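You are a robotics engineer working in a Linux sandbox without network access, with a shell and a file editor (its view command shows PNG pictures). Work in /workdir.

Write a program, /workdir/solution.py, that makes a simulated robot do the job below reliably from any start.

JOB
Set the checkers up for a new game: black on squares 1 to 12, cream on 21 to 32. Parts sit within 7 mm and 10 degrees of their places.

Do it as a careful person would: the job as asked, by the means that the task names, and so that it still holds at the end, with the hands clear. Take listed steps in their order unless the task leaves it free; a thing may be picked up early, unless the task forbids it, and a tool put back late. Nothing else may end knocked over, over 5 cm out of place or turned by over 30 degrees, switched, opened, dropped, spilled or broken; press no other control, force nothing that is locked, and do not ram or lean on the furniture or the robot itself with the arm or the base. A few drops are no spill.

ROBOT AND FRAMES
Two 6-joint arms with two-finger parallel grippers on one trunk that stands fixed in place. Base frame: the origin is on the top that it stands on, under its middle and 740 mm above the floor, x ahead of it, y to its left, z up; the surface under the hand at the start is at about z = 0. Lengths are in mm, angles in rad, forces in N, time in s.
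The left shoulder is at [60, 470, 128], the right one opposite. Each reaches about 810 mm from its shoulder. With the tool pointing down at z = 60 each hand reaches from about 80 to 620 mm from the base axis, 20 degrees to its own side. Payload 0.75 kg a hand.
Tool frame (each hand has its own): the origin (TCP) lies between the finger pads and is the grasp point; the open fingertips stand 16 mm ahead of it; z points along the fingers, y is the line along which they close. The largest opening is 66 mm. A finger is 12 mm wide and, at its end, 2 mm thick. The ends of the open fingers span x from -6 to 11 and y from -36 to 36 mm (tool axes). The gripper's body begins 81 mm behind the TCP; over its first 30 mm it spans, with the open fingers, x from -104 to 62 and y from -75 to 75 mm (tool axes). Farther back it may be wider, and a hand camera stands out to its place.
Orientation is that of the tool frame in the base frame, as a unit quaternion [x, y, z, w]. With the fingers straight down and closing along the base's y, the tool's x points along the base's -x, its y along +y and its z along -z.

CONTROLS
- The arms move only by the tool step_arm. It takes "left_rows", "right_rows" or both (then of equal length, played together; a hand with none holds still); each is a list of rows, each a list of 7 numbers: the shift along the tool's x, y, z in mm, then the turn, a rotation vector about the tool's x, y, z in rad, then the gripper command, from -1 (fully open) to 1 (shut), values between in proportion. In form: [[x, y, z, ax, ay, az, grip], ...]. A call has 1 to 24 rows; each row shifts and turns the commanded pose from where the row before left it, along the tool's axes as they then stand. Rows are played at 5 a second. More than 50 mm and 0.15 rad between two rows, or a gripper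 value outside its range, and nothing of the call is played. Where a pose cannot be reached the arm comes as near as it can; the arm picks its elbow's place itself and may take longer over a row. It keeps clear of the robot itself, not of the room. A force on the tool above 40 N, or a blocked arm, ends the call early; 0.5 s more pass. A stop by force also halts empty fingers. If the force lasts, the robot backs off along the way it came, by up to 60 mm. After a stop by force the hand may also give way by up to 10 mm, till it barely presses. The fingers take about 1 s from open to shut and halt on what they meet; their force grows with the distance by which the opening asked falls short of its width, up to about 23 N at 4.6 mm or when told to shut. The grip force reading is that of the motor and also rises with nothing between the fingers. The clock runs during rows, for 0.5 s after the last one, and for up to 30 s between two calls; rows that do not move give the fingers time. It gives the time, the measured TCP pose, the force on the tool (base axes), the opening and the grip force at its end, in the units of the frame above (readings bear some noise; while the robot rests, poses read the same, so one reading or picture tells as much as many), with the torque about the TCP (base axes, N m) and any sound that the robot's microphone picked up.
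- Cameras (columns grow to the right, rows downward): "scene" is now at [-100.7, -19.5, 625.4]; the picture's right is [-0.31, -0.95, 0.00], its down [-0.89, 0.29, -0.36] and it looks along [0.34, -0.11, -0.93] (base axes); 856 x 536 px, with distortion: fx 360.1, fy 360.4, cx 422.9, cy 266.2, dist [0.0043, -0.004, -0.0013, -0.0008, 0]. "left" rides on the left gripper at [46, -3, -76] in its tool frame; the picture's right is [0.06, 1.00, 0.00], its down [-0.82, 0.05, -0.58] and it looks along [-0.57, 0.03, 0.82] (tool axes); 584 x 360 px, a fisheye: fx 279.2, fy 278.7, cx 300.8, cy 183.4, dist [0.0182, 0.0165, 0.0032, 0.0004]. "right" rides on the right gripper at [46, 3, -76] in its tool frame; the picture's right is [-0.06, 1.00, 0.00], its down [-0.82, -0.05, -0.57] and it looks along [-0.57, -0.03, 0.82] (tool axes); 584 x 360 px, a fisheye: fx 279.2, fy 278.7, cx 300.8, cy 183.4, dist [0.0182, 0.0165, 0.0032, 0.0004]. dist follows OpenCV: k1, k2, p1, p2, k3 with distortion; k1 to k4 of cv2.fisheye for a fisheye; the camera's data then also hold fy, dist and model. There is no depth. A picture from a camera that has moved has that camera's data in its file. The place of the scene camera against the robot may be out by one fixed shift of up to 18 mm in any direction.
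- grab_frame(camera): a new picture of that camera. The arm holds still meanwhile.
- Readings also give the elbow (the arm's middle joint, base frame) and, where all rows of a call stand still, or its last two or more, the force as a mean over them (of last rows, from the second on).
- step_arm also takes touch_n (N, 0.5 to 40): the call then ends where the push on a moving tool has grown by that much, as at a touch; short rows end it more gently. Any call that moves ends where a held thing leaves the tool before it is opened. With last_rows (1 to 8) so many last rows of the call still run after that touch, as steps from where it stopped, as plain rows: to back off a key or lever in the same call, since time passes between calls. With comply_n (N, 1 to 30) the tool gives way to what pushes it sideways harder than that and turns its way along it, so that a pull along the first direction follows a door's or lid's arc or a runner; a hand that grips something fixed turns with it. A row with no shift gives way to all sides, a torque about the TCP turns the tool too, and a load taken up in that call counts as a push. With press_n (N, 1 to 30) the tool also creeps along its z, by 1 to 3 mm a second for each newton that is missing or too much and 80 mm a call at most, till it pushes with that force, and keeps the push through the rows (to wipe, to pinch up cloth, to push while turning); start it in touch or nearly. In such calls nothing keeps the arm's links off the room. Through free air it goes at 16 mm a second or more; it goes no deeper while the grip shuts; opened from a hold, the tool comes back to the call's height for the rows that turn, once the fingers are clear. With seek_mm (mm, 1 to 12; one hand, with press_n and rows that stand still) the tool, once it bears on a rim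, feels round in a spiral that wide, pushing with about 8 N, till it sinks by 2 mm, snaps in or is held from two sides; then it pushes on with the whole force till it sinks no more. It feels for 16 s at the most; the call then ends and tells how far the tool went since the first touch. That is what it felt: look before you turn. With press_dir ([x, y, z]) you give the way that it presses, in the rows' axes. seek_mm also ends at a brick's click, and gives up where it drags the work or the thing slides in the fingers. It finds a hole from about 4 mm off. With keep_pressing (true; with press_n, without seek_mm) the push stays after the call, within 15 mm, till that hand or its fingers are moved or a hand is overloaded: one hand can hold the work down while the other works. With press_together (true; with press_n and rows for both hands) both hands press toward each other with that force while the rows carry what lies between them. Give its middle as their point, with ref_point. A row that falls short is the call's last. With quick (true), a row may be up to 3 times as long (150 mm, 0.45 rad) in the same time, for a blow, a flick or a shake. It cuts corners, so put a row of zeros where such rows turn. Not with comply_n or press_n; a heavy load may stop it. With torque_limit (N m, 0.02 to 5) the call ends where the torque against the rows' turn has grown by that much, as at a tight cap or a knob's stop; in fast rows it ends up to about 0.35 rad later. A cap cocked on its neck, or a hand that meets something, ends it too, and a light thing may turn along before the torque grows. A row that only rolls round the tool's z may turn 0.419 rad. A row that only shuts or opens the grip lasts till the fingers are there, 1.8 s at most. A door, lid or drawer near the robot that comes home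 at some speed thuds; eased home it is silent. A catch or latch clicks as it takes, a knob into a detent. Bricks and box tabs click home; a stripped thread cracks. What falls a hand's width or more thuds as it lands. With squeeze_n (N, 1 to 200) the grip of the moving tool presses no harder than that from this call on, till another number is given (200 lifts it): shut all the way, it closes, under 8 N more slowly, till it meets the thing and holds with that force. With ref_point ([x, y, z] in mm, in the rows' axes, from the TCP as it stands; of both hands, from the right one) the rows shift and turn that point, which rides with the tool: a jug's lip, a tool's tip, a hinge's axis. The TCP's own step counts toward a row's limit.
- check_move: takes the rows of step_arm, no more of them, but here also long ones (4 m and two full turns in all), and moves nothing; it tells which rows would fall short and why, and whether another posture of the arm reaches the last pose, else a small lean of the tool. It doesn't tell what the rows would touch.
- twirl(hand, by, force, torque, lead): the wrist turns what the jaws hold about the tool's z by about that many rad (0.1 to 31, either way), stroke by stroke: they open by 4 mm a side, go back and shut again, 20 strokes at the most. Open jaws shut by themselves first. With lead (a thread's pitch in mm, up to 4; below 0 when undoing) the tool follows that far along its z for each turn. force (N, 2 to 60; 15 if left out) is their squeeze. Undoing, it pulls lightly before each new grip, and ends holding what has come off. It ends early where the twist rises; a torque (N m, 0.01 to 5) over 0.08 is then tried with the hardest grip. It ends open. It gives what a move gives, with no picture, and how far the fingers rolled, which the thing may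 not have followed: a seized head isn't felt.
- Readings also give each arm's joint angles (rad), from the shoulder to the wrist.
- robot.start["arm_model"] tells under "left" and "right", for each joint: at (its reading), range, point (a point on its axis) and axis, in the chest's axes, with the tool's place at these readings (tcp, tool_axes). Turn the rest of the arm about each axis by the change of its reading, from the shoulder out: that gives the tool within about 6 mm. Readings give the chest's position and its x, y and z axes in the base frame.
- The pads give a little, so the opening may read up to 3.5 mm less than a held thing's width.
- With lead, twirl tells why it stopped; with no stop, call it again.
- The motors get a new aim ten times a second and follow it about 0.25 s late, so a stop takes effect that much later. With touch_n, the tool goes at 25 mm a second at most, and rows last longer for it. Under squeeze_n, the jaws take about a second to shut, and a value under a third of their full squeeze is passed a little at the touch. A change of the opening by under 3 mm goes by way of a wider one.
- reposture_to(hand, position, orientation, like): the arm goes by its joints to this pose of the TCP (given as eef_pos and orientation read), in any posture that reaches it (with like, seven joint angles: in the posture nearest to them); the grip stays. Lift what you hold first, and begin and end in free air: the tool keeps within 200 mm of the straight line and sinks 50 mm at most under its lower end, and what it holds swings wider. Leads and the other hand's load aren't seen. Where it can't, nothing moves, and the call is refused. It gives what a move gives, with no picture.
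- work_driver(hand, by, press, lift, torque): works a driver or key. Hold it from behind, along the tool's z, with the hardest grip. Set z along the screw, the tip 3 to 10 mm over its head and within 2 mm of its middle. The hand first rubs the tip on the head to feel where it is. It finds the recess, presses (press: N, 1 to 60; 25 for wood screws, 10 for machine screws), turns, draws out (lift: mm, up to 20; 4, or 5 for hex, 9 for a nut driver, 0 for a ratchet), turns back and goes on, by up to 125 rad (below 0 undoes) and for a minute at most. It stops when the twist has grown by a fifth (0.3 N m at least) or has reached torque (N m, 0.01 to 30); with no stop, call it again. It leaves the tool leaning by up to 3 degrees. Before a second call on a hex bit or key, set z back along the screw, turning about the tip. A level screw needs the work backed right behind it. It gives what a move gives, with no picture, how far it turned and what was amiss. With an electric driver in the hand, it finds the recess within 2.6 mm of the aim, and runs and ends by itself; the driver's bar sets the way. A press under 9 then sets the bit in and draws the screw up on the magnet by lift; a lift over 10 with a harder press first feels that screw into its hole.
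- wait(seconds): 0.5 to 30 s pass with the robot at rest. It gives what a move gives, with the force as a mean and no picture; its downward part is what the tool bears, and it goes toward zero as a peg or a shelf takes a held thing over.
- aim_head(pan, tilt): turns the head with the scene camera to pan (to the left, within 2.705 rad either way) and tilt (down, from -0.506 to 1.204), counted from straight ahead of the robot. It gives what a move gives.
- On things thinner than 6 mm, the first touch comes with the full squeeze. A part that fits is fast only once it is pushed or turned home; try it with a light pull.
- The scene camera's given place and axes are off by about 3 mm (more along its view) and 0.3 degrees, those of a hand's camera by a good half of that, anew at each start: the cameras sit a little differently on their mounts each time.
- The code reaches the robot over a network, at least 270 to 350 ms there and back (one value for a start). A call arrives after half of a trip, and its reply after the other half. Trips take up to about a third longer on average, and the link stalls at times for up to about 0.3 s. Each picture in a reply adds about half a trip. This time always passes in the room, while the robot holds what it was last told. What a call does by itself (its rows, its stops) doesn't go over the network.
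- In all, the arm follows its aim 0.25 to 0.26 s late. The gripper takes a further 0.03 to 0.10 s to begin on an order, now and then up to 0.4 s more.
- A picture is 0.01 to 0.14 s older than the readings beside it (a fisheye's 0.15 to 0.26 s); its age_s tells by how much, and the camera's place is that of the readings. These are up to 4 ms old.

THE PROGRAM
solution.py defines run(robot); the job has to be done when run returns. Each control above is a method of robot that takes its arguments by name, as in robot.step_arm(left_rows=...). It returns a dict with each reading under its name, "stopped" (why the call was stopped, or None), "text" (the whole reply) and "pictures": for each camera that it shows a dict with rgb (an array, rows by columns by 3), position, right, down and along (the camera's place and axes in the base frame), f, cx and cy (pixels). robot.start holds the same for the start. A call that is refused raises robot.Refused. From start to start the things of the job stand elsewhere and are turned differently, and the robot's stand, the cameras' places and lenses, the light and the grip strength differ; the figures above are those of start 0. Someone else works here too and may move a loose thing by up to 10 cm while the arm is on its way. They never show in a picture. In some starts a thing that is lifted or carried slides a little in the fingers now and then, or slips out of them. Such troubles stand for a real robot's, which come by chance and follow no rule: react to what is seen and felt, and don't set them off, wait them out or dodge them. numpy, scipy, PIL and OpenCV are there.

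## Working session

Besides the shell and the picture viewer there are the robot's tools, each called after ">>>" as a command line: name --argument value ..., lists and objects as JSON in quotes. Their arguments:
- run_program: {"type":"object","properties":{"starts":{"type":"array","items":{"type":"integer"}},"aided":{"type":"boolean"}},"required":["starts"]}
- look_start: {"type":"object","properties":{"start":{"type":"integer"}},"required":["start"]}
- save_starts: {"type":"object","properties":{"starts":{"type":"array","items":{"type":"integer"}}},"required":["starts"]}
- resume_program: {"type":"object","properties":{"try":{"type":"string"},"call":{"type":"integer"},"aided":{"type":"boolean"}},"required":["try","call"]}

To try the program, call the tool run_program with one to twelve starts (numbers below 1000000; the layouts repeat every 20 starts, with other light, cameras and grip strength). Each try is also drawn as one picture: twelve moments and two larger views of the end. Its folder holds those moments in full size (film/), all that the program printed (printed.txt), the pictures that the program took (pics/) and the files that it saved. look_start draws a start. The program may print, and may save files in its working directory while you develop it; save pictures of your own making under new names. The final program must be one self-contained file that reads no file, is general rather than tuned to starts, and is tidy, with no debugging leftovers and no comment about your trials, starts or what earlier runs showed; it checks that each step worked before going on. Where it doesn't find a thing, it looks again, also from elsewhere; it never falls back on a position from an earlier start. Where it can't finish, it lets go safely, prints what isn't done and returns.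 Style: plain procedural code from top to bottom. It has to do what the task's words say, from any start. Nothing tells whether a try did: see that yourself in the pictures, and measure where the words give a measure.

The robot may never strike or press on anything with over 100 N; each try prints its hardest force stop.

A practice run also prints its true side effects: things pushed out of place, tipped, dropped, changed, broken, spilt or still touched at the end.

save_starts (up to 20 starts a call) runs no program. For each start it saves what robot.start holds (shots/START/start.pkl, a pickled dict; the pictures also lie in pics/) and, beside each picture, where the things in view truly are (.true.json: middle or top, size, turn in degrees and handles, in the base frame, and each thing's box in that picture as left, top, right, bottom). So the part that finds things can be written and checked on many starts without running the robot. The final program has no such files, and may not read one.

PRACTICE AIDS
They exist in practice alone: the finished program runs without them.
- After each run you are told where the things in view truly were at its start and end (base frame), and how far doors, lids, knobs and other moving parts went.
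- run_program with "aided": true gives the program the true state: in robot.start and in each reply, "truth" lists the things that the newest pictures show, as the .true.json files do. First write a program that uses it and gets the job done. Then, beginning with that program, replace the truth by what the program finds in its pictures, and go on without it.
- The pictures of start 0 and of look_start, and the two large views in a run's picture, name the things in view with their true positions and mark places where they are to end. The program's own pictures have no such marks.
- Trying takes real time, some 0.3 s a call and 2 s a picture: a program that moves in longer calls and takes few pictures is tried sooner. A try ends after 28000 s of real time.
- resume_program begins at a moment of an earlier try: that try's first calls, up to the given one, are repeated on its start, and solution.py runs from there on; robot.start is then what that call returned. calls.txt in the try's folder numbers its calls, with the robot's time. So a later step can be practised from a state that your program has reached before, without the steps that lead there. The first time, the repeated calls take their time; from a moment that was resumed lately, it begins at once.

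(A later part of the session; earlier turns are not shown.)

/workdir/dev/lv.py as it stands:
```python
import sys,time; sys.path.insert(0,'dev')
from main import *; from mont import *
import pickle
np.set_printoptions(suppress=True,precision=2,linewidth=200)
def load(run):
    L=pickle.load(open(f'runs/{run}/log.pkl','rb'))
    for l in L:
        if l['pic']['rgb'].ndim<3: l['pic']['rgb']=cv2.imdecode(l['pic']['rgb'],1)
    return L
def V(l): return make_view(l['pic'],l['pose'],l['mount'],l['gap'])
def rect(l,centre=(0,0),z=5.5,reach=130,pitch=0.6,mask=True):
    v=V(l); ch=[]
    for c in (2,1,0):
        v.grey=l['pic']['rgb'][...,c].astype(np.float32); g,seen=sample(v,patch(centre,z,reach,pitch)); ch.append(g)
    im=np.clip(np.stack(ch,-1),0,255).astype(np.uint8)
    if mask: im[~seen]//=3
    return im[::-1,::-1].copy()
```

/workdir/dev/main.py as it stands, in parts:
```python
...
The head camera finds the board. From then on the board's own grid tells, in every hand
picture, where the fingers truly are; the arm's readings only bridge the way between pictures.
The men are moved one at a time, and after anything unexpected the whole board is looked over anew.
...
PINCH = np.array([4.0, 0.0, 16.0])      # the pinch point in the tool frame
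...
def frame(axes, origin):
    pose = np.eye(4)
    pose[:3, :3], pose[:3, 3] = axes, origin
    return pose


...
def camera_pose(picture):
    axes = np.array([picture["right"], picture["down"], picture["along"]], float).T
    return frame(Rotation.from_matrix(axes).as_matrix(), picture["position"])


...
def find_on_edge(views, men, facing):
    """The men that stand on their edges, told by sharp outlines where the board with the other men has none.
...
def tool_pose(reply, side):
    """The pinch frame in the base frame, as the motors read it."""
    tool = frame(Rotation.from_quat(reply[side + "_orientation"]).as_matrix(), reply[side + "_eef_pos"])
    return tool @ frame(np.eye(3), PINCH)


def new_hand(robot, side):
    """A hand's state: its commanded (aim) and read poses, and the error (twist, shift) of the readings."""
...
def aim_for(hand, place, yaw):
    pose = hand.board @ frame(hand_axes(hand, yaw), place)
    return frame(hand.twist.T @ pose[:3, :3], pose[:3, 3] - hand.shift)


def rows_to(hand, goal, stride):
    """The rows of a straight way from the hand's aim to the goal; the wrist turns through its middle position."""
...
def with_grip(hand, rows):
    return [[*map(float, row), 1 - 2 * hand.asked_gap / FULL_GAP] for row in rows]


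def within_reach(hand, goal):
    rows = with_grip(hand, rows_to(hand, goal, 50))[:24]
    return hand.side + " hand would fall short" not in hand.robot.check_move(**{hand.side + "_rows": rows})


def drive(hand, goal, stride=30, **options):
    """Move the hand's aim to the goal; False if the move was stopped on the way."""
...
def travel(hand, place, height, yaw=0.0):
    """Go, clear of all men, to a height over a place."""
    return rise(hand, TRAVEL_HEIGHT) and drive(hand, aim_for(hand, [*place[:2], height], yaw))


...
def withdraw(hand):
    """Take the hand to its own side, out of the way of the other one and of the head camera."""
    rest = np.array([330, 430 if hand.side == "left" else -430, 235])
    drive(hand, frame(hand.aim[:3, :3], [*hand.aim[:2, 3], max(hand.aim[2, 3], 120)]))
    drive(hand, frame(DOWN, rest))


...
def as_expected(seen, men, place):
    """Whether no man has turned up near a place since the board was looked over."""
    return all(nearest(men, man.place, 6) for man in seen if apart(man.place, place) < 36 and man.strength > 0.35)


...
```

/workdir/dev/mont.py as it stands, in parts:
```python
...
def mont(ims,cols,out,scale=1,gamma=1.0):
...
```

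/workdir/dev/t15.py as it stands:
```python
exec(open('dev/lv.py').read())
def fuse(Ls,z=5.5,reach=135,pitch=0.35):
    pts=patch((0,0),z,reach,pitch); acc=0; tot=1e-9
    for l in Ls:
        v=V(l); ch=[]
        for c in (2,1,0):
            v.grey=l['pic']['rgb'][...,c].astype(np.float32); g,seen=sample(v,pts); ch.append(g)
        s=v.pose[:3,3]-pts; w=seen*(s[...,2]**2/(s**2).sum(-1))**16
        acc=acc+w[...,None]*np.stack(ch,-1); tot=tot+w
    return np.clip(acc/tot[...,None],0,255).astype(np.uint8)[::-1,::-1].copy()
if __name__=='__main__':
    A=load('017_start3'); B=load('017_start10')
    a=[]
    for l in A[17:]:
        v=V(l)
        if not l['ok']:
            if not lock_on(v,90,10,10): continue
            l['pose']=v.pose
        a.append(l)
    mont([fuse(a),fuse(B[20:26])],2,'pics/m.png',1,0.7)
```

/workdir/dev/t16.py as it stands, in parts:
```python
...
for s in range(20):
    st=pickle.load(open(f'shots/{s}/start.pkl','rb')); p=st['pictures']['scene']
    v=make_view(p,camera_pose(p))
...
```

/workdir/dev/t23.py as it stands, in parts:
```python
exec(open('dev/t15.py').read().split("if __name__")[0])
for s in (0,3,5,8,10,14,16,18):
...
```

```bash
cd /workdir && cat > dev/story.py <<'E'
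import sys,re
for r in sys.argv[1:]:
    print('==',r)
    T=open(f'runs/{r}/trace.txt').read().split('\n'); n=0
    for t in T:
        if re.search(r'SCRAMBLED|next_move|< pick_up  = F|< put_down  = F|LOST|left the tool|< descend  = F|> inspect|find_on_edge.*X|as_expected.*False|find_men \[ *0\. +0\. -18',t) or ('< inspect' in t):
            if '< inspect' in t: t=t[:22]+' '+t.split()[-1]
            t=re.sub(r'array|\s+',' ',t); t=re.sub(r'next_move\s*=\s*\(namespace\(place= \(\[([^\]]*)\]\), colour=([^,)]*).*?\), \(\[',r'MOVE \2 \1 -> ',t)
            print(t[:170]); n+=1
            if n>70: break
E
python dev/story.py 019_start11 019_start5
```

```text
== 019_start11
 31 find_men [ 0. 0. -18.] = [c(92.4,-195.6,-18|0.78,0.52) b(73.0,219.8,-18|0.67,0.38)]
 74 find_men [ 0. 0. -18.] = [c(89.6,-199.9,-18|0.78,0.49) b(71.9,216.0,-18|0.63,0.33)]
117 find_on_edge 1 = [X(-39.9,-32.9,0|0.00,0.00)]
117 > inspect X(-39.9,-32.9,0|0.00,0.00)
119 find_on_edge [view] 1 = [X(-39.6,-33.3,0|0.00,0.00)]
119 < inspect = [c( X(-39.6,-33.3,0|0.00,0.00)]
119 find_men [ 0. 0. -18.] = [c(89.4,-203.6,-18|0.74,0.54) b(68.6,212.3,-18|0.60,0.31)]
119 SCRAMBLED
142 find_on_edge 1 = [X(-39.6,-32.8,0|0.00,0.00)]
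142 > inspect X(-39.6,-32.8,0|0.00,0.00)
144 find_on_edge [view] 1 = [X(-39.7,-33.7,0|0.00,0.00)]
144 < inspect = [c( X(-39.7,-33.7,0|0.00,0.00)]
144 find_men [ 0. 0. -18.] = [c(89.2,-203.5,-18|0.80,0.57) b(68.3,212.4,-18|0.62,0.38)]
144 next_move = [X(-39.7,-33.7,0|0.00,0.00) [-50. 170. -18.]]
175 next_move = [b(12.7,41.0,0|0.62,0.36) [41.6 13.9 0. ]]
205 next_move = [b(15.9,-66.6,0|0.66,0.44) [ 41.6 -97.1 0. ]]
233 next_move = [b(15.4,99.6,0|0.51,0.29) [41.6 69.4 0. ]]
266 next_move = [c(-11.3,72.3,0|0.80,0.54) [-69.4 69.4 0. ]]
296 next_move = [b(13.0,-13.7,0|0.57,0.34) [ 69.4 -69.4 0. ]]
327 next_move = [c(42.8,-38.6,0|0.81,0.50) [-41.6 -69.4 0. ]]
357 next_move = [b(-37.2,33.7,0|0.67,0.31) [ 41.6 -41.6 0. ]]
387 next_move = [c(89.2,-203.5,-18|0.80,0.57) [-69.4 -41.6 0. ]]
410 find_men [ 0. 0. -18.] = [c(87.1,-206.8,-18|0.77,0.49) b(71.9,208.8,-18|0.64,0.34) b(-46.8,169.6,-18|0.31,0.15)]
410 next_move = [c(87.1,-206.8,-18|0.77,0.49) [-69.4 -41.6 0. ]]
444 next_move = None
486 find_men [ 0. 0. -18.] = [b(70.8,207.7,-18|0.47,0.14)]
486 next_move = None
== 019_start5
 31 find_men [ 0. 0. -18.] = [c(7.7,-144.8,-18|0.80,0.62) c(46.7,245.8,-18|0.72,0.50)]
 73 > inspect b(97.1,-39.7,0|0.45,0.18)
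 75 < inspect = [c( b(96.8,-39.2,0|0.67,0.42)]
 75 find_men [ 0. 0. -18.] = [c(9.2,-139.3,-18|0.70,0.61) c(50.7,251.4,-18|0.66,0.46)]
118 > inspect b(-4.5,-66.8,0|0.71,0.07)
120 < inspect = [c( X(-4.5,-66.8,0|0.68,0.02)]
120 find_men [ 0. 0. -18.] = [c(9.1,-139.8,-18|0.70,0.59) c(50.7,251.2,-18|0.65,0.51)]
120 SCRAMBLED
143 > inspect b(-4.7,-66.7,0|0.71,0.05)
145 < inspect = [c( X(-4.3,-66.9,0|0.66,0.01)]
145 find_men [ 0. 0. -18.] = [c(9.0,-139.6,-18|0.70,0.62) c(50.6,251.2,-18|0.66,0.50)]
145 next_move = [X(-4.3,-66.9,0|0.66,0.01) [ -50. -170. -18.]]
176 next_move = [b(16.4,-66.8,0|0.65,0.45) [ 41.6 -97.1 0. ]]
206 next_move = [b(13.0,41.0,0|0.69,0.43) [41.6 13.9 0. ]]
236 next_move = [b(15.7,99.7,0|0.47,0.27) [41.6 69.4 0. ]]
266 next_move = [c(-11.3,72.3,0|0.73,0.43) [-41.6 41.6 0. ]]
297 next_move = [b(12.9,-13.8,0|0.60,0.36) [ 69.4 -69.4 0. ]]
327 next_move = [c(42.9,-38.7,0|0.76,0.45) [-69.4 -41.6 0. ]]
358 next_move = [b(-47.7,-85.9,0|0.78,0.53) [ 41.6 -41.6 0. ]]
389 next_move = [c(50.6,251.2,-18|0.66,0.50) [-69.4 69.4 0. ]]
412 > inspect b(96.7,-39.7,0|0.43,0.13)
414 < inspect = [c( b(96.5,-39.2,0|0.71,0.41)]
414 find_men [ 0. 0. -18.] = [c(20.1,-151.0,-18|0.82,0.60) b(-33.5,-140.9,-18|0.78,0.23)]
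414 next_move = [c(20.1,-151.0,-18|0.82,0.60) [-41.6 -69.4 0. ]]
445 next_move = None
489 find_men [ 0. 0. -18.] = [b(-33.5,-140.7,-18|0.78,0.24) b(-158.2,138.9,-18|0.65,0.48) c(69.0,277.9,-18|0.58,0.36)]
489 next_move = [c(69.0,277.9,-18|0.58,0.36) [-69.4 69.4 0. ]]
494 < descend = False
494 < pick_up = False
524 look #112 LOST n 221 at [ -26.2 -219.4 162.8] tip 162.7 dshift [0. 0. 0.] twist [-1.3 -2.1 -0. ]
524 find_men [ 0. 0. -18.] = [b(-33.1,-141.0,-18|0.74,0.14) b(-158.0,137.9,-18|0.58,0.21) c(69.0,277.7,-18|0.50,0.26)]
524 next_move = [b(68.6,-69.5,6|0.44,0.34) [ 69.4 -69.4 0. ]]
527 < pick_up = False
550 > inspect b(69.0,99.0,0|0.39,0.17)
552 < inspect = [c( b(69.2,100.0,0|0.50,0.22)]
552 > inspect b(97.4,71.6,0|0.37,0.18)
554 < inspect = [c( b(96.7,71.1,0|0.51,0.22)]
560 look #124 LOST n 221 at [ -26.4 -219.8 163.4] tip 163.3 dshift [0. 0. 0.] twist [-1.4 -2.2 -0.1]
560 find_men [ 0. 0. -18.] = [b(-33.1,-140.9,-18|0.73,0.12) c(68.8,277.5,-18|0.51,0.31) b(-157.0,138.1,-18|0.41,0.18)]
560 next_move = [b(67.8,-69.7,6|0.42,0.41) [ 69.4 -69.4 0. ]]
563 look #125 LOST n 172 at [ 42. -101.6 45.1] tip 44.9 dshift [0. 0. 0.] twist [-1.4 -2.2 -0.1]
563 < pick_up = False
586 > inspect b(42.0,69.6,0|0.43,0.15)
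588 < inspect = [c( b(41.8,70.3,0|0.47,0.24)]
588 > inspect b(97.0,71.3,0|0.30,0.10)
590 < inspect = [c( b(97.0,71.4,0|0.47,0.16)]
596 look #136 LOST n 221 at [ -27.6 -220. 162.1] tip 162.0 dshift [0. 0. 0.] twist [-1.3 -2.2 -0.2]
596 find_men [ 0. 0. -18.] = [b(-33.5,-140.9,-18|0.75,0.19) c(68.7,277.6,-18|0.50,0.29) b(-157.9,137.5,-18|0.45,-0.06)]
596 next_move = [c(68.7,277.6,-18|0.50,0.29) [-69.4 69.4 0. ]]
600 < descend = False
600 < pick_up = False
624 > inspect b(97.4,71.3,0|0.36,0.16)
626 < inspect = [c( b(96.5,71.8,0|0.45,0.19)]
647 find_men [ 0. 0. -18.] = [b(-33.6,-140.8,-18|0.78,0.19) c(69.2,278.0,-18|0.59,0.30) b(-158.3,138.7,-18|0.57,0.26)]
647 next_move = [b(67.6,-69.9,6|0.46,0.39) [ 69.4 -69.4 0. ]]
650 < pick_up = False
673 > inspect b(96.9,71.1,0|0.32,0.18)
675 < inspect = [c( b(96.7,71.5,0|0.41,0.17)]
696 find_men [ 0. 0. -18.] = [b(-33.6,-140.8,-18|0.78,0.22) b(-157.8,139.0,-18|0.55,0.31) c(69.2,277.8,-18|0.52,0.18)]
696 next_move = [c(69.2,277.8,-18|0.52,0.18) [-69.4 69.4 0. ]]
699 < descend = False
699 < pick_up = False
722 > inspect b(96.8,-39.0,0|0.36,0.14)
724 < inspect = [c( b(95.9,-39.7,0|0.42,0.20)]
724 > inspect b(69.3,99.5,0|0.31,0.18)
726 < inspect = [c( b(68.8,99.6,0|0.49,0.24)]
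747 find_men [ 0. 0. -18.] = [b(-33.4,-140.9,-18|0.78,0.23) c(69.1,278.0,-18|0.54,0.20) b(-158.6,138.2,-18|0.50,0.19)]
747 next_move = [b(68.0,-69.8,6|0.42,0.41) [ 69.4 -69.4 0. ]]
750 < pick_up = False
773 > inspect b(42.1,70.3,0|0.42,0.16)
775 < inspect = [c( b(41.5,70.3,0|0.41,0.19)]
```

```bash
cd /workdir && awk '$1>=489 && $1<=502' runs/019_start5/trace.txt | cut -c1-200 | head -40;  awk '$1>=524 && $1<=530' runs/019_start5/trace.txt | cut -c1-200 | head -20
```

```text
489   look #102  n 187 at [-131.   122.7  143.9] tip 143.4 dshift [0.2 2.4 2.4] twist [-0.9 -2.2  0.5]
489   find_men [  0.   0. -18.] = [b(-33.5,-140.7,-18|0.78,0.24) b(-158.2,138.9,-18|0.65,0.48) c(69.0,277.9,-18|0.58,0.36)]
489   bare 170,-100 170,-50 170,0 170,50 170,100 100,170 50,170 0,170 -50,170 -100,170 -170,-50 -170,-100 50,-170 100,-170
489 < survey  = [c(-70.4,-93.7,0|0.80,0.51) c(-40.6,-68.8,0|0.80,0.47) c(-95.8,44.6,0|0.80,0.49) c(-97.5,-66.3,0|0.79,0.52) c(-41.0,41.7,0|0.77,0.46) c(-69.7,-42.1,0|0.75,0.49) c(-70.0,16.9,0|0.74,0.4
489  whats_left 1 = square 28 lacks its cream man
489  next_move  = [c(69.0,277.9,-18|0.58,0.36) [-69.4  69.4   0. ]]
489 > pick_up  c(69.0,277.9,-18|0.58,0.36)
490    choose_yaw  [ 69.  277.9 -18. ] = 0.00
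491   drive [ 198.4  155.6 -120.4] -> at [ 62.9 270.2  26. ] tip 25.5 lag [-6.1 -7.7 -6. ] tilt [-0.2 -1.2] gap 37.9 push -0.7 
491   > sight_man  c(69.0,277.9,-18|0.58,0.36)
492     look #103  n 27 at [ 63.1 271.   27.6] tip 27.2 dshift [0. 0. 0.] twist [-0.9 -2.2  0.5]
492     find_men [ 69.  277.9 -18. ] = [c(72.3,283.6,-18|0.77,0.49)]
492      as_expected [c(72.3,283.6,-18|0.77,0.49)] [ 72.3 283.6 -18. ] = True
492   < sight_man  = True
492   > descend  [ 72.3 283.6 -18. ] 5 0.00
493     drive [  9.2  12.6 -15.5] -> at [ 63.7 272.2  24.8] tip 24.4 lag [-14.4 -18.4   8.3] tilt [-0.1 -0.9] gap 37.9 push 0.0 
494     drive [  8.6  11.5 -13.6] -> at [ 63.6 272.1  22.2] tip 21.8 lag [-23.1 -29.9  19.3] tilt [-0.1 -1. ] gap 37.9 push 0.5 
494   < descend  = False
494 < pick_up  = False
494 > survey  True
495   drive [ 1.3  2.8 20.1] -> at [ 64.3 274.1  26.5] tip 26.3 lag [-23.7 -30.7   3.6] tilt [ 0.  -0.3] gap 37.9 push -3.1 
496   drive [0.  0.  9.1] -> at [ 64.1 273.8  27.3] tip 27.1 lag [-23.9 -31.1  -4.7] tilt [ 0.  -0.4] gap 37.9 push -3.7 
497   drive [0. 0. 0.] -> at [ 64.1 273.7  27.7] tip 27.5 lag [-23.9 -31.1  -4.3] tilt [ 0.  -0.3] gap 65.8 push -4.1 
499   drive [-187.5 -305.   168. ] -> at [-121.   -27.8  214.6] tip 214.5 lag [-20.9 -28.   14.6] tilt [ 0.2 -0.1] gap 65.8 push 2.9 
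500   look #104  n 314 at [-122.2  -28.6  214.3] tip 214.0 dshift [-0.9 -0.5 -0.2] twist [-1.3 -2.3  0.1]
502   drive [  25.9   55.5 -114.8] -> at [-97.3  25.6 102.4] tip 102.2 lag [-22.3 -29.6  17.4] tilt [ 0.4 -0.2] gap 65.8 push 3.6 
524   look #112 LOST n 221 at [ -26.2 -219.4  162.8] tip 162.7 dshift [0. 0. 0.] twist [-1.3 -2.1 -0. ]
524   find_men [  0.   0. -18.] = [b(-33.1,-141.0,-18|0.74,0.14) b(-158.0,137.9,-18|0.58,0.21) c(69.0,277.7,-18|0.50,0.26)]
524   bare 170,-100 170,-50 170,0 170,50 170,100 50,170 -50,170 -100,170 50,-170 100,-170
524 < survey  = [c(-96.3,-10.7,0|0.77,0.45) c(-70.1,16.9,0|0.76,0.45) c(-41.4,-10.9,0|0.75,0.47) c(-39.9,99.9,0|0.75,0.42) c(-40.5,-69.1,0|0.74,0.46) c(-70.0,-94.0,0|0.74,0.43) c(-96.2,100.0,0|0.73,0.
524  whats_left 1 = square 5 lacks its black man; square 28 lacks its cream man; a man is astray on the board
524  next_move  = [b(68.6,-69.5,6|0.44,0.34) [ 69.4 -69.4   0. ]]
524 > pick_up  b(68.6,-69.5,6|0.44,0.34)
525    choose_yaw  [ 68.6 -69.5   5.5] = 0.00
526   drive [  68.7  120.7 -118. ] -> at [  42.5 -102.3   45.8] tip 45.6 lag [-26.  -32.8  13.8] tilt [-0.8 -0.5] gap 37.9 push -1.1 
526   > sight_man  b(68.6,-69.5,6|0.44,0.34)
527     look #113  n 115 at [  37.  -106.    45.9] tip 45.3 dshift [-5.4 -3.6  0. ] twist [-2.  -1.   1.5]
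527     find_men [ 68.6 -69.5   5.5] = [b(39.3,-96.8,6|0.67,0.38) b(39.8,-44.6,6|0.43,0.34) b(92.1,-95.0,6|0.40,0.19)]
527   < sight_man  = False
527 < pick_up  = False
527 > survey  True
528   drive [ 3.3  2.8 20.1] -> at [  40.3 -102.4   62.3] tip 62.0 lag [-26.1 -32.2  10.1] tilt [0.6 0.8] gap 37.9 push -5.3 
529   drive [0. 0. 0.] -> at [  40.2 -101.7   63.4] tip 62.7 lag [-26.2 -31.5  11.2] tilt [0.6 1.1] gap 65.8 push -3.5 
```

```bash
cd /workdir && python dev/story.py 019_start3 019_start10 | grep -v "next_move = \[[bc](.*,0|" | cut -c1-130;  awk '$1>=144 && $1<=175' runs/019_start11/trace.txt | cut -c1-150 | grep -v "sight_man\|descend" | tail -32
```

```text
== 019_start3
 31 find_men [ 0. 0. -18.] = [b(-0.6,226.2,-18|0.53,0.10) c(163.9,-166.0,-18|0.44,0.16) c(156.3,172.7,-18|0.43,0.09)]
 74 find_on_edge 1 = [X(31.2,24.6,0|0.00,0.00)]
 74 > inspect X(31.2,24.6,0|0.00,0.00)
 76 find_on_edge [view] 1 = [X(31.0,25.4,0|0.00,0.00)]
 76 < inspect = [c( X(31.0,25.4,0|0.00,0.00)]
 76 find_men [ 0. 0. -18.] = [b(-1.0,225.1,-18|0.50,0.18) c(166.0,-166.0,-18|0.36,0.03) c(155.6,171.8,-18|0.36,0.10)]
119 find_on_edge 1 = [X(31.0,25.3,0|0.00,0.00)]
119 > inspect X(31.0,25.3,0|0.00,0.00)
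121 find_on_edge [view] 1 = [X(31.3,26.0,0|0.00,0.00)]
121 < inspect = [c( X(31.3,26.0,0|0.00,0.00)]
121 find_men [ 0. 0. -18.] = [b(-0.0,227.5,-18|0.52,0.17) c(165.5,-164.3,-18|0.39,0.07) c(156.6,173.8,-18|0.36,0.07)]
121 SCRAMBLED
144 find_on_edge 1 = [X(31.1,25.1,0|0.00,0.00)]
144 > inspect X(31.1,25.1,0|0.00,0.00)
146 find_on_edge [view] 1 = [X(31.1,26.2,0|0.00,0.00)]
146 < inspect = [c( X(31.1,26.2,0|0.00,0.00)]
146 find_men [ 0. 0. -18.] = [b(0.4,226.9,-18|0.51,0.23) c(166.4,-164.5,-18|0.39,0.05) c(157.1,174.5,-18|0.38,0.09)]
146 next_move = [X(31.1,26.2,0|0.00,0.00) [170. 50. -18.]]
389 next_move = [c(166.4,-164.5,-18|0.39,0.05) [-69.4 -41.6 0. ]]
412 find_men [ 0. 0. -18.] = [b(3.1,228.7,-18|0.54,0.14) c(161.0,178.0,-18|0.47,0.19) c(175.6,-160.9,-18|0.37,0.10)]
412 next_move = [c(175.6,-160.9,-18|0.37,0.10) [-69.4 -41.6 0. ]]
446 next_move = [b(3.1,228.7,-18|0.54,0.14) [ 41.6 -41.6 0. ]]
469 find_men [ 0. 0. -18.] = [b(3.2,228.6,-18|0.51,0.22) c(160.4,178.5,-18|0.44,0.10)]
469 next_move = [b(3.2,228.6,-18|0.51,0.22) [ 41.6 -41.6 0. ]]
500 next_move = None
523 find_men [ 0. 0. -18.] = [c(161.7,179.0,-18|0.46,0.22)]
523 next_move = None
== 019_start10
 31 find_men [ 0. 0. -18.] = [c(94.4,-187.6,-18|0.69,0.45) b(91.7,165.2,-18|0.61,0.23)]
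 74 find_men [ 0. 0. -18.] = [c(93.0,-184.6,-18|0.74,0.54) b(93.4,168.4,-18|0.59,0.29)]
117 find_men [ 0. 0. -18.] = [c(92.9,-187.8,-18|0.73,0.53) b(91.7,165.5,-18|0.60,0.29)]
117 SCRAMBLED
140 find_men [ 0. 0. -18.] = [c(93.1,-187.7,-18|0.71,0.48) b(91.7,165.3,-18|0.61,0.30)]
222 !! stopped: stopped in row 2 (right hand): the held thing left the tool; the commanded pose is now the measured one
222 < descend = False
222 < put_down = False
246 find_men [ 0. 0. -18.] = [c(85.5,-180.0,-18|0.76,0.62) b(95.7,172.9,-18|0.55,0.22)]
398 next_move = [c(85.5,-180.0,-18|0.76,0.62) [-69.4 69.4 0. ]]
421 find_men [ 0. 0. -18.] = [c(81.1,-176.3,-18|0.79,0.59) b(101.0,177.2,-18|0.57,0.28)]
451 next_move = [c(81.1,-176.3,-18|0.79,0.59) [-69.4 69.4 0. ]]
474 find_men [ 0. 0. -18.] = [c(84.8,-171.6,-18|0.74,0.54) b(100.5,181.3,-18|0.52,0.20)]
474 next_move = [c(84.8,-171.6,-18|0.74,0.54) [-69.4 69.4 0. ]]
507 next_move = None
530 find_men [ 0. 0. -18.] = [b(100.8,182.0,-18|0.54,0.24)]
530 next_move = None
154     drive [ 0.   0.  -1.8] -> at [-39.1 -34.    3.2] tip 3.0 lag [1.6 1.8 4.6] tilt [0.4 0.1] gap 38.0 push 3.4 
155   drive [0.5 0.9 3. ] -> at [-39.3 -34.4   2.9] tip 2.7 lag [0.9 0.4 1.3] tilt [0.4 0. ] gap 38.0 push 1.0 
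156   drive [0. 0. 0.] -> at [-39.5 -34.4   2. ] tip 1.9 lag [0.6 0.4 0.3] tilt [0.4 0.2] gap 4.7 push 1.0 
157   drive [ 3.1  5.4 20.2] -> at [-37.  -30.2  18.1] tip 17.8 lag [-0.  -0.8 -3.7] tilt [1.7 2.6] gap 4.7 push -3.7 
158   drive [ 0.   0.  10.2] -> at [-39.2 -33.6  26.3] tip 26.0 lag [-2.2 -4.2 -5.7] tilt [1.6 2.3] gap 4.7 push -4.8 
158 < pick_up  = True
158 > put_down  [-50. 170. -18.]
159    choose_yaw  [-50. 170. -18.] = 0.00
160   drive [  6.6 199.4   0. ] -> at [-29.1 166.7  29.9] tip 29.8 lag [ 0.9 -3.3 -2.1] tilt [ 0.3 -0.6] gap 4.7 push -0.7 
161   look #36  n 100 at [-30.4 168.6  31.6] tip 31.5 dshift [-1.1  1.9  1.5] twist [ 1.2 -1.3  3.5]
161   find_men [-50. 170. -18.] = []
161    as_expected [] [-50. 170. -18.] = True
161    held_offset  view [0. 0. 0.] = [0. 0. 0.]
162   drive [-18.9  -1.9  -1.5] -> at [-49.8 169.1  25.6] tip 25.5 lag [ 0.2 -0.9 -6.4] tilt [ 0.1 -1.4] gap 4.7 push 0.1 
163     drive [ -0.2   0.9 -24.5] -> at [-48.7 171.8  10.3] tip 10.3 lag [1.5 0.9 2.8] tilt [0.5 0.1] gap 4.7 push 3.1 
164     drive [ -1.2  -1.8 -13.9] -> at [-49.4 169.9  -2.6] tip -2.6 lag [2.1 0.7 3.8] tilt [0.5 0. ] gap 4.7 push 2.8 
165     drive [-0.6  0.1 -4.8] -> at [-50.3 170.4  -7.8] tip -7.8 lag [1.8 1.1 3.4] tilt [0.5 0.1] gap 4.7 push 3.4 
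166     drive [ 0.3 -0.4 -1.5] -> at [-50.3 170.1  -9.2] tip -9.2 lag [1.6 1.2 3.5] tilt [0.5 0.1] gap 4.7 push 3.4 
167   look #37  n 31 at [-50.5 169.7  -9. ] tip -9.0 dshift [0. 0. 0.] twist [ 1.2 -1.3  3.5]
167    held_offset  view [0. 0. 0.] = [0. 0. 0.]
168     drive [ 0.5  0.3 -4.3] -> at [-50.4 169.8 -13.2] tip -13.2 lag [1.  0.6 3.8] tilt [0.5 0. ] gap 4.7 push 2.8 
169     drive [ 0.   0.  -1.5] -> at [-50.7 170.1 -14.4] tip -14.4 lag [0.7 0.9 4.1] tilt [0.5 0. ] gap 4.7 push 3.9 
170     drive [ 0.   0.  -0.8] -> at [-50.5 170.2 -15.3] tip -15.3 lag [0.9 1.  4. ] tilt [0.5 0. ] gap 4.7 push 9.2 
171   drive [0.2 0.7 3. ] -> at [-50.5 170.2 -15.3] tip -15.3 lag [0.6 0.2 1. ] tilt [0.5 0. ] gap 4.7 push 3.8 
172   drive [0. 0. 0.] -> at [-50.7 169.8 -15.4] tip -15.4 lag [ 0.4 -0.1  0.9] tilt [ 0.5 -0.1] gap 37.6 push 1.0 
173   drive [ 1.4  4.5 20.1] -> at [-50.4 171.1  -9.9] tip -10.1 lag [ -0.7  -3.3 -13.7] tilt [0.6 0.6] gap 37.6 push -2.7 
174   drive [ 0.   0.  28.2] -> at [-51.  169.5  16.1] tip 16.0 lag [ -1.3  -4.9 -15.9] tilt [0.5 0.3] gap 37.6 push -4.2 
175     look #38  n 61 at [-51.8 169.6  16.4] tip 16.2 dshift [-0.9  0.2  0.5] twist [ 1.3 -1.4  3.7]
175 < put_down  = True
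175  whats_left 1 = square 5 lacks its black man; square 9 lacks its black man; square 10 lacks its black man; square 11 lacks its black man; square 1
175  next_move  = [b(12.7,41.0,0|0.62,0.36) [41.6 13.9  0. ]]
175 > pick_up  b(12.7,41.0,0|0.62,0.36)
```

```bash
cd /workdir; ls shots/5 shots/5/pics; cat > dev/t24.py <<'E'
exec(open('dev/t15.py').read().split("if __name__")[0])
ims=[]
for s in range(20):
    st=pickle.load(open(f'shots/{s}/start.pkl','rb')); pic=st['pictures']['scene']
    l=dict(pic=pic,pose=camera_pose(pic),mount=None,gap=None)
    im=rect(l,(230,-60),5,290,1.8)
    for sh,col in (((60,-470),(0,0,255)),((60,470),(255,0,0))):
        n=len(im)//2; cv2.circle(im,(int(n-(sh[1]+60)/1.8),int(n-(sh[0]-230)/1.8)),int(760/1.8),col,1)
    cv2.putText(im,str(s),(5,20),0,0.7,(0,255,0),2); ims.append(im)
mont(ims,5,'pics/m.png')
E
python dev/t24.py
```

```text
shots/5:
pics
start.pkl

shots/5/pics:
000_left.json
000_left.png
000_left.true.json
000_right.json
000_right.png
000_right.true.json
000_scene.json
000_scene.png
000_scene.true.json
```

View /workdir/pics/m.png

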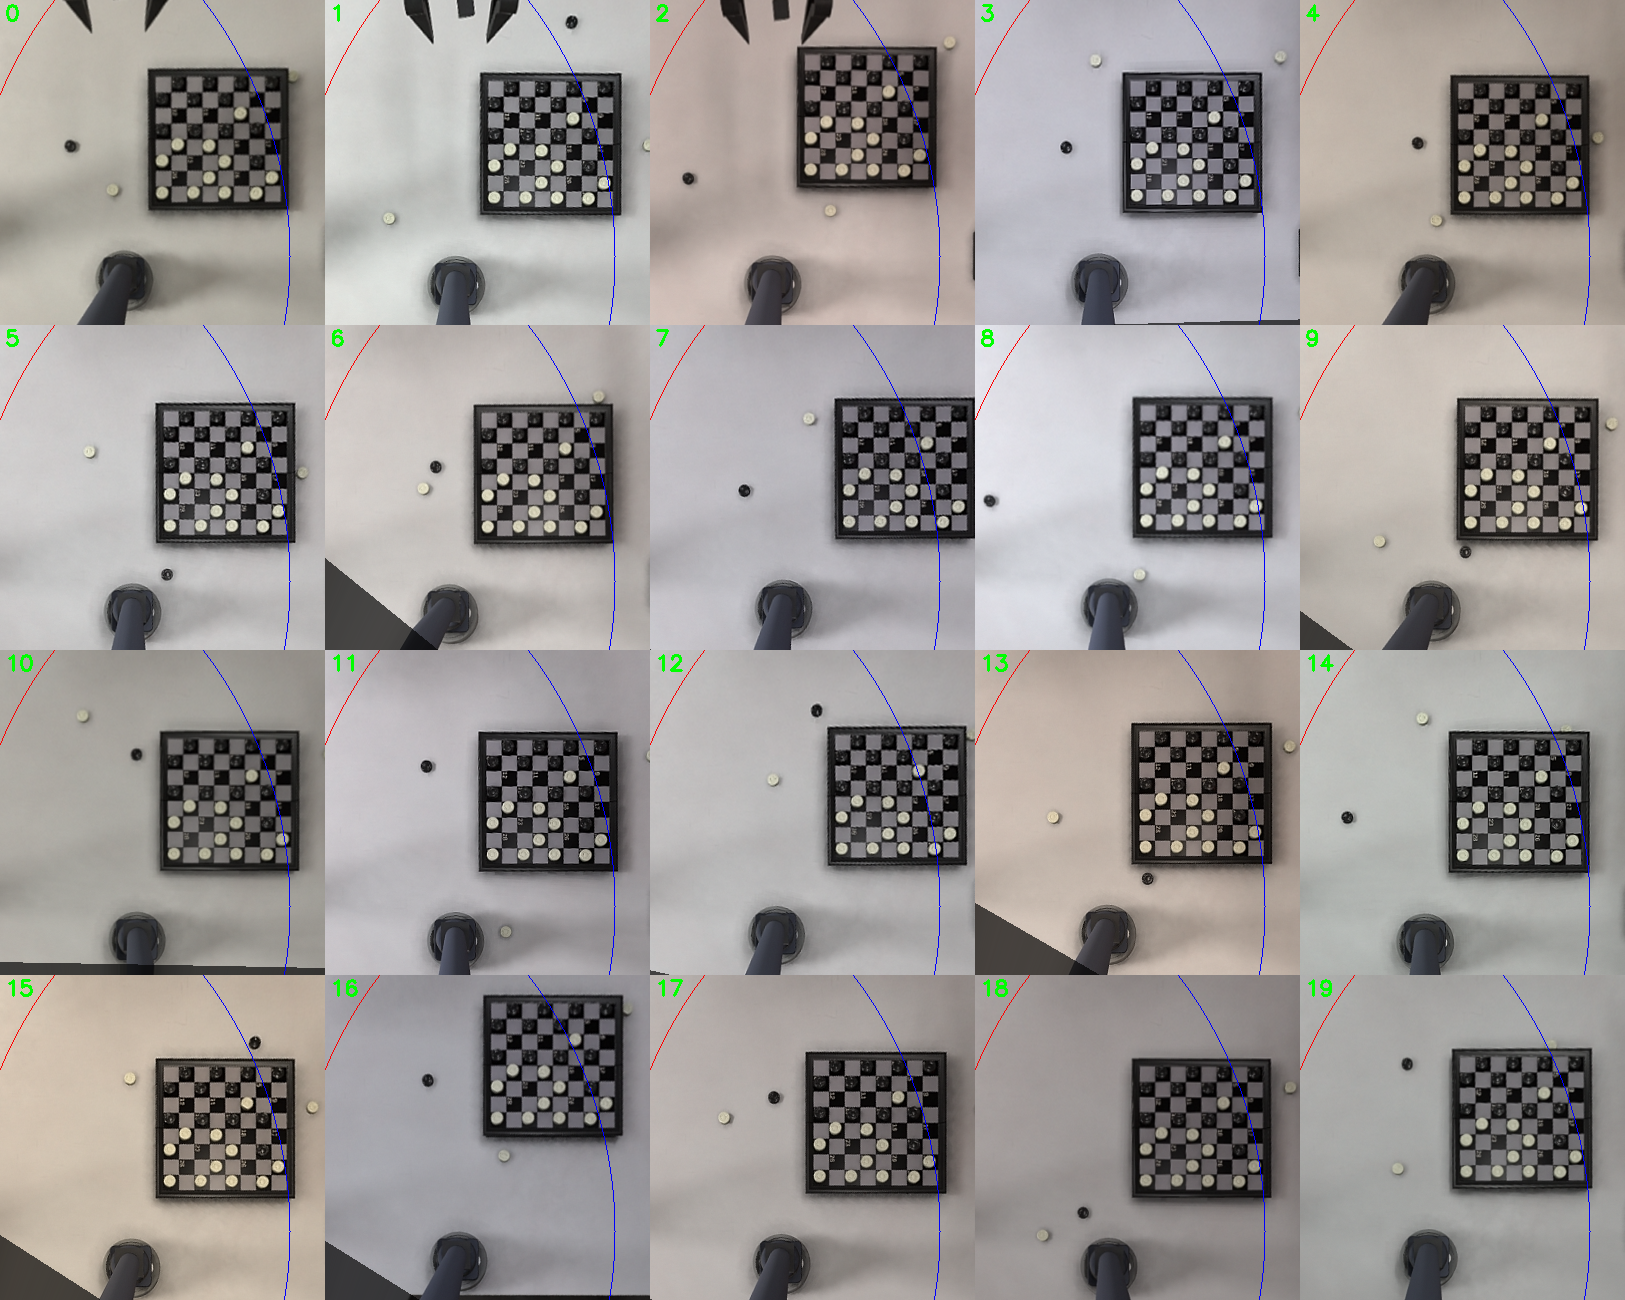

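```bash
cd /workdir && cat > dev/exp6.py <<'E'

def run(robot):
    np.set_printoptions(suppress=True,precision=1,linewidth=200)
    hands=[new_hand(robot,s) for s in ('left','right')]
    for h in hands: withdraw(h); h.board=frame(np.eye(3),[0,0,0])
    for h in hands:
        travel(h,[250,200 if h.side=='left' else -100,0],120)
        for p in ((95,-60),(75,-50),(15,-90),(105,-65),(110,-20),(120,45),(70,115),(140,-105),(220,145)):
            ok=[int(y) for y in range(-180,181,30) if within_reach(h,aim_for(h,[*p,2],np.radians(y)))]
            print(h.side,p,ok)
        withdraw(h)
    h=hands[1]; travel(h,[300,50,0],120)
    for y in (100,110,120,130,170):
        g=aim_for(h,[300,y,100],0.0); rows=with_grip(h,rows_to(h,g,30)+[np.zeros(6)])
        c=robot.check_move(right_rows=rows); r=robot.step_arm(right_rows=rows); h.aim=g
        print(y,'lag',(tool_pose(r,'right')-g)[:3,3],r['stopped'],'|',(c if isinstance(c,str) else c['text'])[:150],'|',[l for l in r['text'].split('\n') if ':' not in l[:24] or 'short' in l or 'reach' in l])
    print(list(r.keys()))
    g=aim_for(h,[300,-100,100],0.0); drive(h,g); print('back lag',(h.read-h.aim)[:3,3])
    T=g@frame(np.eye(3),-PINCH)
    r=robot.reposture_to(hand='right',position=T[:3,3].tolist(),orientation=Rotation.from_matrix(T[:3,:3]).as_quat().tolist())
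    print('reposture',(tool_pose(r,'right')-g)[:3,3],r['time'])
    drive(h,aim_for(h,[300,-150,100],0.0)); print('lag',(h.read-h.aim)[:3,3])
    withdraw(h)
E
cat dev/main.py dev/exp6.py > solution.py; grep -n "def within_reach" -A4 dev/main.py
```

```text
453:def within_reach(hand, goal):
454-    rows = with_grip(hand, rows_to(hand, goal, 50))[:24]
455-    return hand.side + " hand would fall short" not in hand.robot.check_move(**{hand.side + "_rows": rows})
456-
457-
```

>>> run_program --starts '[3]'

```text
start 3: the program ran to its end; ended at 129 s after 260 calls; force stops 0; side effects: none; picture: runs/020_start3/film.png
truly, at the start (base frame, mm): checker middle [351.0, -262.0, 21.0], turned 4.0 degrees; checker middle [351.0, -206.0, 21.0], turned -68.0 degrees; checker middle [351.0, -151.0, 21.0], turned -33.0 degrees; checker middle [351.0, -95.0, 21.0], turned -170.0 degrees; checker middle [323.0, -179.0, 21.0], turned -28.0 degrees; checker middle [323.0, -123.0, 21.0], turned 18.0 degrees; checker middle [324.0, -68.0, 21.0], turned 91.0 degrees; checker middle [156.0, -234.0, 21.0], turned 104.0 degrees; checker middle [157.0, -179.0, 21.0], turned -132.0 degrees; checker middle [158.0, -123.0, 21.0], turned -86.0 degrees; checker middle [158.0, -68.0, 21.0], turned -5.0 degrees; checker middle [184.0, -262.0, 21.0], turned -61.0 degrees; checker middle [184.0, -151.0, 21.0], turned -107.0 degrees; checker middle [212.0, -179.0, 21.0], turned -17.0 degrees; checker middle [214.0, -68.0, 21.0], turned -79.0 degrees; checker middle [270.0, -234.0, 21.0], turned -128.0 degrees
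truly, at the end (base frame, mm): checker middle [351.0, -262.0, 21.0], turned 4.0 degrees; checker middle [351.0, -206.0, 21.0], turned -68.0 degrees; checker middle [351.0, -151.0, 21.0], turned -33.0 degrees; checker middle [351.0, -95.0, 21.0], turned -170.0 degrees; checker middle [323.0, -179.0, 21.0], turned -28.0 degrees; checker middle [323.0, -123.0, 21.0], turned 18.0 degrees; checker middle [324.0, -68.0, 21.0], turned 91.0 degrees; checker middle [156.0, -234.0, 21.0], turned 104.0 degrees; checker middle [157.0, -179.0, 21.0], turned -132.0 degrees; checker middle [158.0, -123.0, 21.0], turned -86.0 degrees; checker middle [158.0, -68.0, 21.0], turned -5.0 degrees; checker middle [184.0, -262.0, 21.0], turned -61.0 degrees; checker middle [184.0, -151.0, 21.0], turned -107.0 degrees; checker middle [212.0, -179.0, 21.0], turned -17.0 degrees; checker middle [214.0, -68.0, 21.0], turned -79.0 degrees; checker middle [270.0, -234.0, 21.0], turned -128.0 degrees
56.4  14.3] None | right hand would fall short: row 1, 2 (row 1: the arm is stretched; short by 27.0 mm and 0.0 rad; no clear posture reaches the last pose from here; it | ['right hand out of reach, approached as far as the arm can: row 1 (row 1: the arm is stretched; short by 27.0 mm and 0.0 rad)', "right joints allow a turn about the tool's z of: [1.92, -4.189]"]
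110 lag [  1.4 -66.5  13.9] None | right hand would fall short: row 1 (row 1: the arm is stretched; short by 9.0 mm and 0.0 rad; no clear posture reaches the last pose from here; it doe | ['right hand out of reach, approached as far as the arm can: row 1 (row 1: the arm is stretched; short by 9.0 mm and 0.0 rad)', "right joints allow a turn about the tool's z of: [1.92, -4.189]"]
120 lag [  1.8 -76.2  13.7] None | right hand would fall short: row 1 (row 1: the arm is stretched; short by 9.0 mm and 0.0 rad; no clear posture reaches the last pose from here; it doe | ['right hand out of reach, approached as far as the arm can: row 1 (row 1: the arm is stretched; short by 10.0 mm and 0.0 rad)', "right joints allow a turn about the tool's z of: [1.92, -4.189]"]
130 lag [  1.7 -86.2  13.5] None | right hand would fall short: row 1 (row 1: the arm is stretched; short by 10.0 mm and 0.0 rad; no clear posture reaches the last pose from here; it do | ['right hand out of reach, approached as far as the arm can: row 1 (row 1: the arm is stretched; short by 9.0 mm and 0.0 rad)', "right joints allow a turn about the tool's z of: [1.92, -4.189]"]
170 lag [   0.3 -125.    13.1] None | right hand would fall short: row 1, 2 (row 1: the arm is stretched; short by 19.0 mm and 0.0 rad; no clear posture reaches the last pose from here; it | ['right hand out of reach, approached as far as the arm can: row 1 (row 1: the arm is stretched; short by 20.0 mm and 0.0 rad)', "right joints allow a turn about the tool's z of: [1.92, -4.189]"]
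['stopped', 'text', 'time', 'left_eef_pos', 'left_orientation', 'left_contact_force', 'left_moment', 'left_finger_gap', 'left_finger_force', 'left_joint angles', 'left_elbow', 'right_eef_pos', 'right_orientation', 'right_contact_force', 'right_moment', 'right_finger_gap', 'right_finger_force', 'right_joint angles', 'right_elbow', 'right hand out of reach, approached as far as the arm can', "right joints allow a turn about the tool's z of", 'chest position', 'chest axes', 'head pan, tilt', 'pictures']
back lag [  -1.  -123.    11.7]
reposture [-2.  -4.1 -6.5] 123.0
lag [ -1.6   0.5 -10.9]
```

```bash
cd /workdir && head -c 1900 runs/020_start3/printed.txt; python - <<'E'
import pickle,numpy as np
np.set_printoptions(suppress=True,precision=2)
st=pickle.load(open('shots/3/start.pkl','rb'))
for k,v in st['arm_model']['right'].items(): print(k,np.array(v).tolist())
print(st['text'][:1500] if 'text' in st else '')
E
```

```text
left (95, -60) [-180, -150, -120, -90, -60, -30, 0, 30, 60, 90]
left (75, -50) [-180, -60, -30, 0]
left (15, -90) []
left (105, -65) [-180, -150, -120, -90, -60, -30, 0, 30, 60, 90]
left (110, -20) [-150, -120, -90, -60, -30, 0, 30, 60, 90]
left (120, 45) [-180, -150, -120, -90, -60, -30, 0, 30, 60, 90]
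left (70, 115) [-180, -150, -120, -90, -60, -30, 0, 30, 60]
left (140, -105) [-180, -150, -120, -90, -60, -30, 0, 30, 60, 90]
left (220, 145) [-180, -150, -120, -90, -60, -30, 0, 30, 60, 90]
right (95, -60) [-90, -60, -30, 0, 30, 60, 90, 120, 180]
right (75, -50) [-60, -30, 0, 120]
right (15, -90) [-60]
right (105, -65) [-90, -60, -30, 0, 30, 60, 90, 120, 180]
right (110, -20) [-90, -60, -30, 0, 30, 60, 90, 120, 150]
right (120, 45) [-90, -60, -30, 0, 30, 60, 90, 120, 150, 180]
right (70, 115) [-60, -30, 0, 30, 60, 90, 120, 150, 180]
right (140, -105) [-90, -60, -30, 0, 30, 60, 90, 120, 150, 180]
right (220, 145) []
100 lag [  1.5 -56.4  14.3] None | right hand would fall short: row 1, 2 (row 1: the arm is stretched; short by 27.0 mm and 0.0 rad; no clear posture reaches the last pose from here; it | ['right hand out of reach, approached as far as the arm can: row 1 (row 1: the arm is stretched; short by 27.0 mm and 0.0 rad)', "right joints allow a turn about the tool's z of: [1.92, -4.189]"]
110 lag [  1.4 -66.5  13.9] None | right hand would fall short: row 1 (row 1: the arm is stretched; short by 9.0 mm and 0.0 rad; no clear posture reaches the last pose from here; it doe | ['right hand out of reach, approached as far as the arm can: row 1 (row 1: the arm is stretched; short by 9.0 mm and 0.0 rad)', "right joints allow a turn about the tool's z of: [1.92, -4.189]"]
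120 lag [  1.8 -76.2  13.7] None | right hand would fall short: row 1 (row 1: the arm is stretched; short by 9.0 mm and 0.0 rad; no clear posture reaches the last pose from here; it doe | ['right hand outat [0.20525, -0.07645, 0.0, 1.53397, -0.00122, 1.6989, 0.20333]
range [[-3.05433, 3.05433], [-1.81514, 1.22173], [0.0, 0.0], [0.03491, 3.10669], [-3.05433, 3.05433], [-1.8326, 2.19911], [-3.05433, 3.05433]]
point [[60.0, -470.0, -48.0], [60.0, -470.0, 0.0], [60.0, -470.0, 0.0], [95.7, -462.6, 303.7], [290.3, -422.1, 326.3], [387.5, -401.8, 337.6], [386.0, -402.3, 232.9]]
axis [[0.0, 0.0, 1.0], [-0.2038, 0.979, 0.0], [0.0, 0.0, 0.0], [-0.2038, 0.979, 0.0], [0.9728, 0.2025, 0.1129], [-0.2036, 0.979, -0.0013], [-0.0144, -0.0043, -0.9999]]
slides [False, False, False, False, False, False, False]
tcp [384.7, -402.7, 137.9]
tool_axes [[-0.9999, -0.0008, 0.0136], [-0.0009, 1.0, -0.0043], [-0.0136, -0.0043, -0.9999]]
time: 0.0
left_eef_pos: [396.7, 469.3, 260.0]
left_orientation: [0.003, 1.0, 0.001, -0.007]
left_contact_force: [-0.2, 0.2, -0.3]
left_moment: [0.0, 0.01, 0.04]
left_finger_gap: 65.9
left_finger_force: 0.0
left_joint angles: [0.002, -0.063, 0.0, 1.538, -0.002, 1.681, -0.003]
left_elbow: [101.7, 472.7, 431.5]
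right_eef_pos: [384.5, -402.7, 265.9]
right_orientation: [0.0, 1.0, -0.002, -0.007]
right_contact_force: [-0.1, -0.1, 0.2]
right_moment: [-0.01, -0.01, -0.01]
right_finger_gap: 65.9
right_finger_force: 0.1
right_joint angles: [0.206, -0.077, 0.0, 1.534, -0.002, 1.698, 0.204]
right_elbow: [94.0, -464.1, 431.5]
chest position: [0.2, -0.0, 128.0]
chest axes: [[1.0, -0.0004, 0.0], [0.0004, 1.0, 0.0], [0.0, 0.0, 1.0]]
head pan, tilt: [0.03, 0.885]
```

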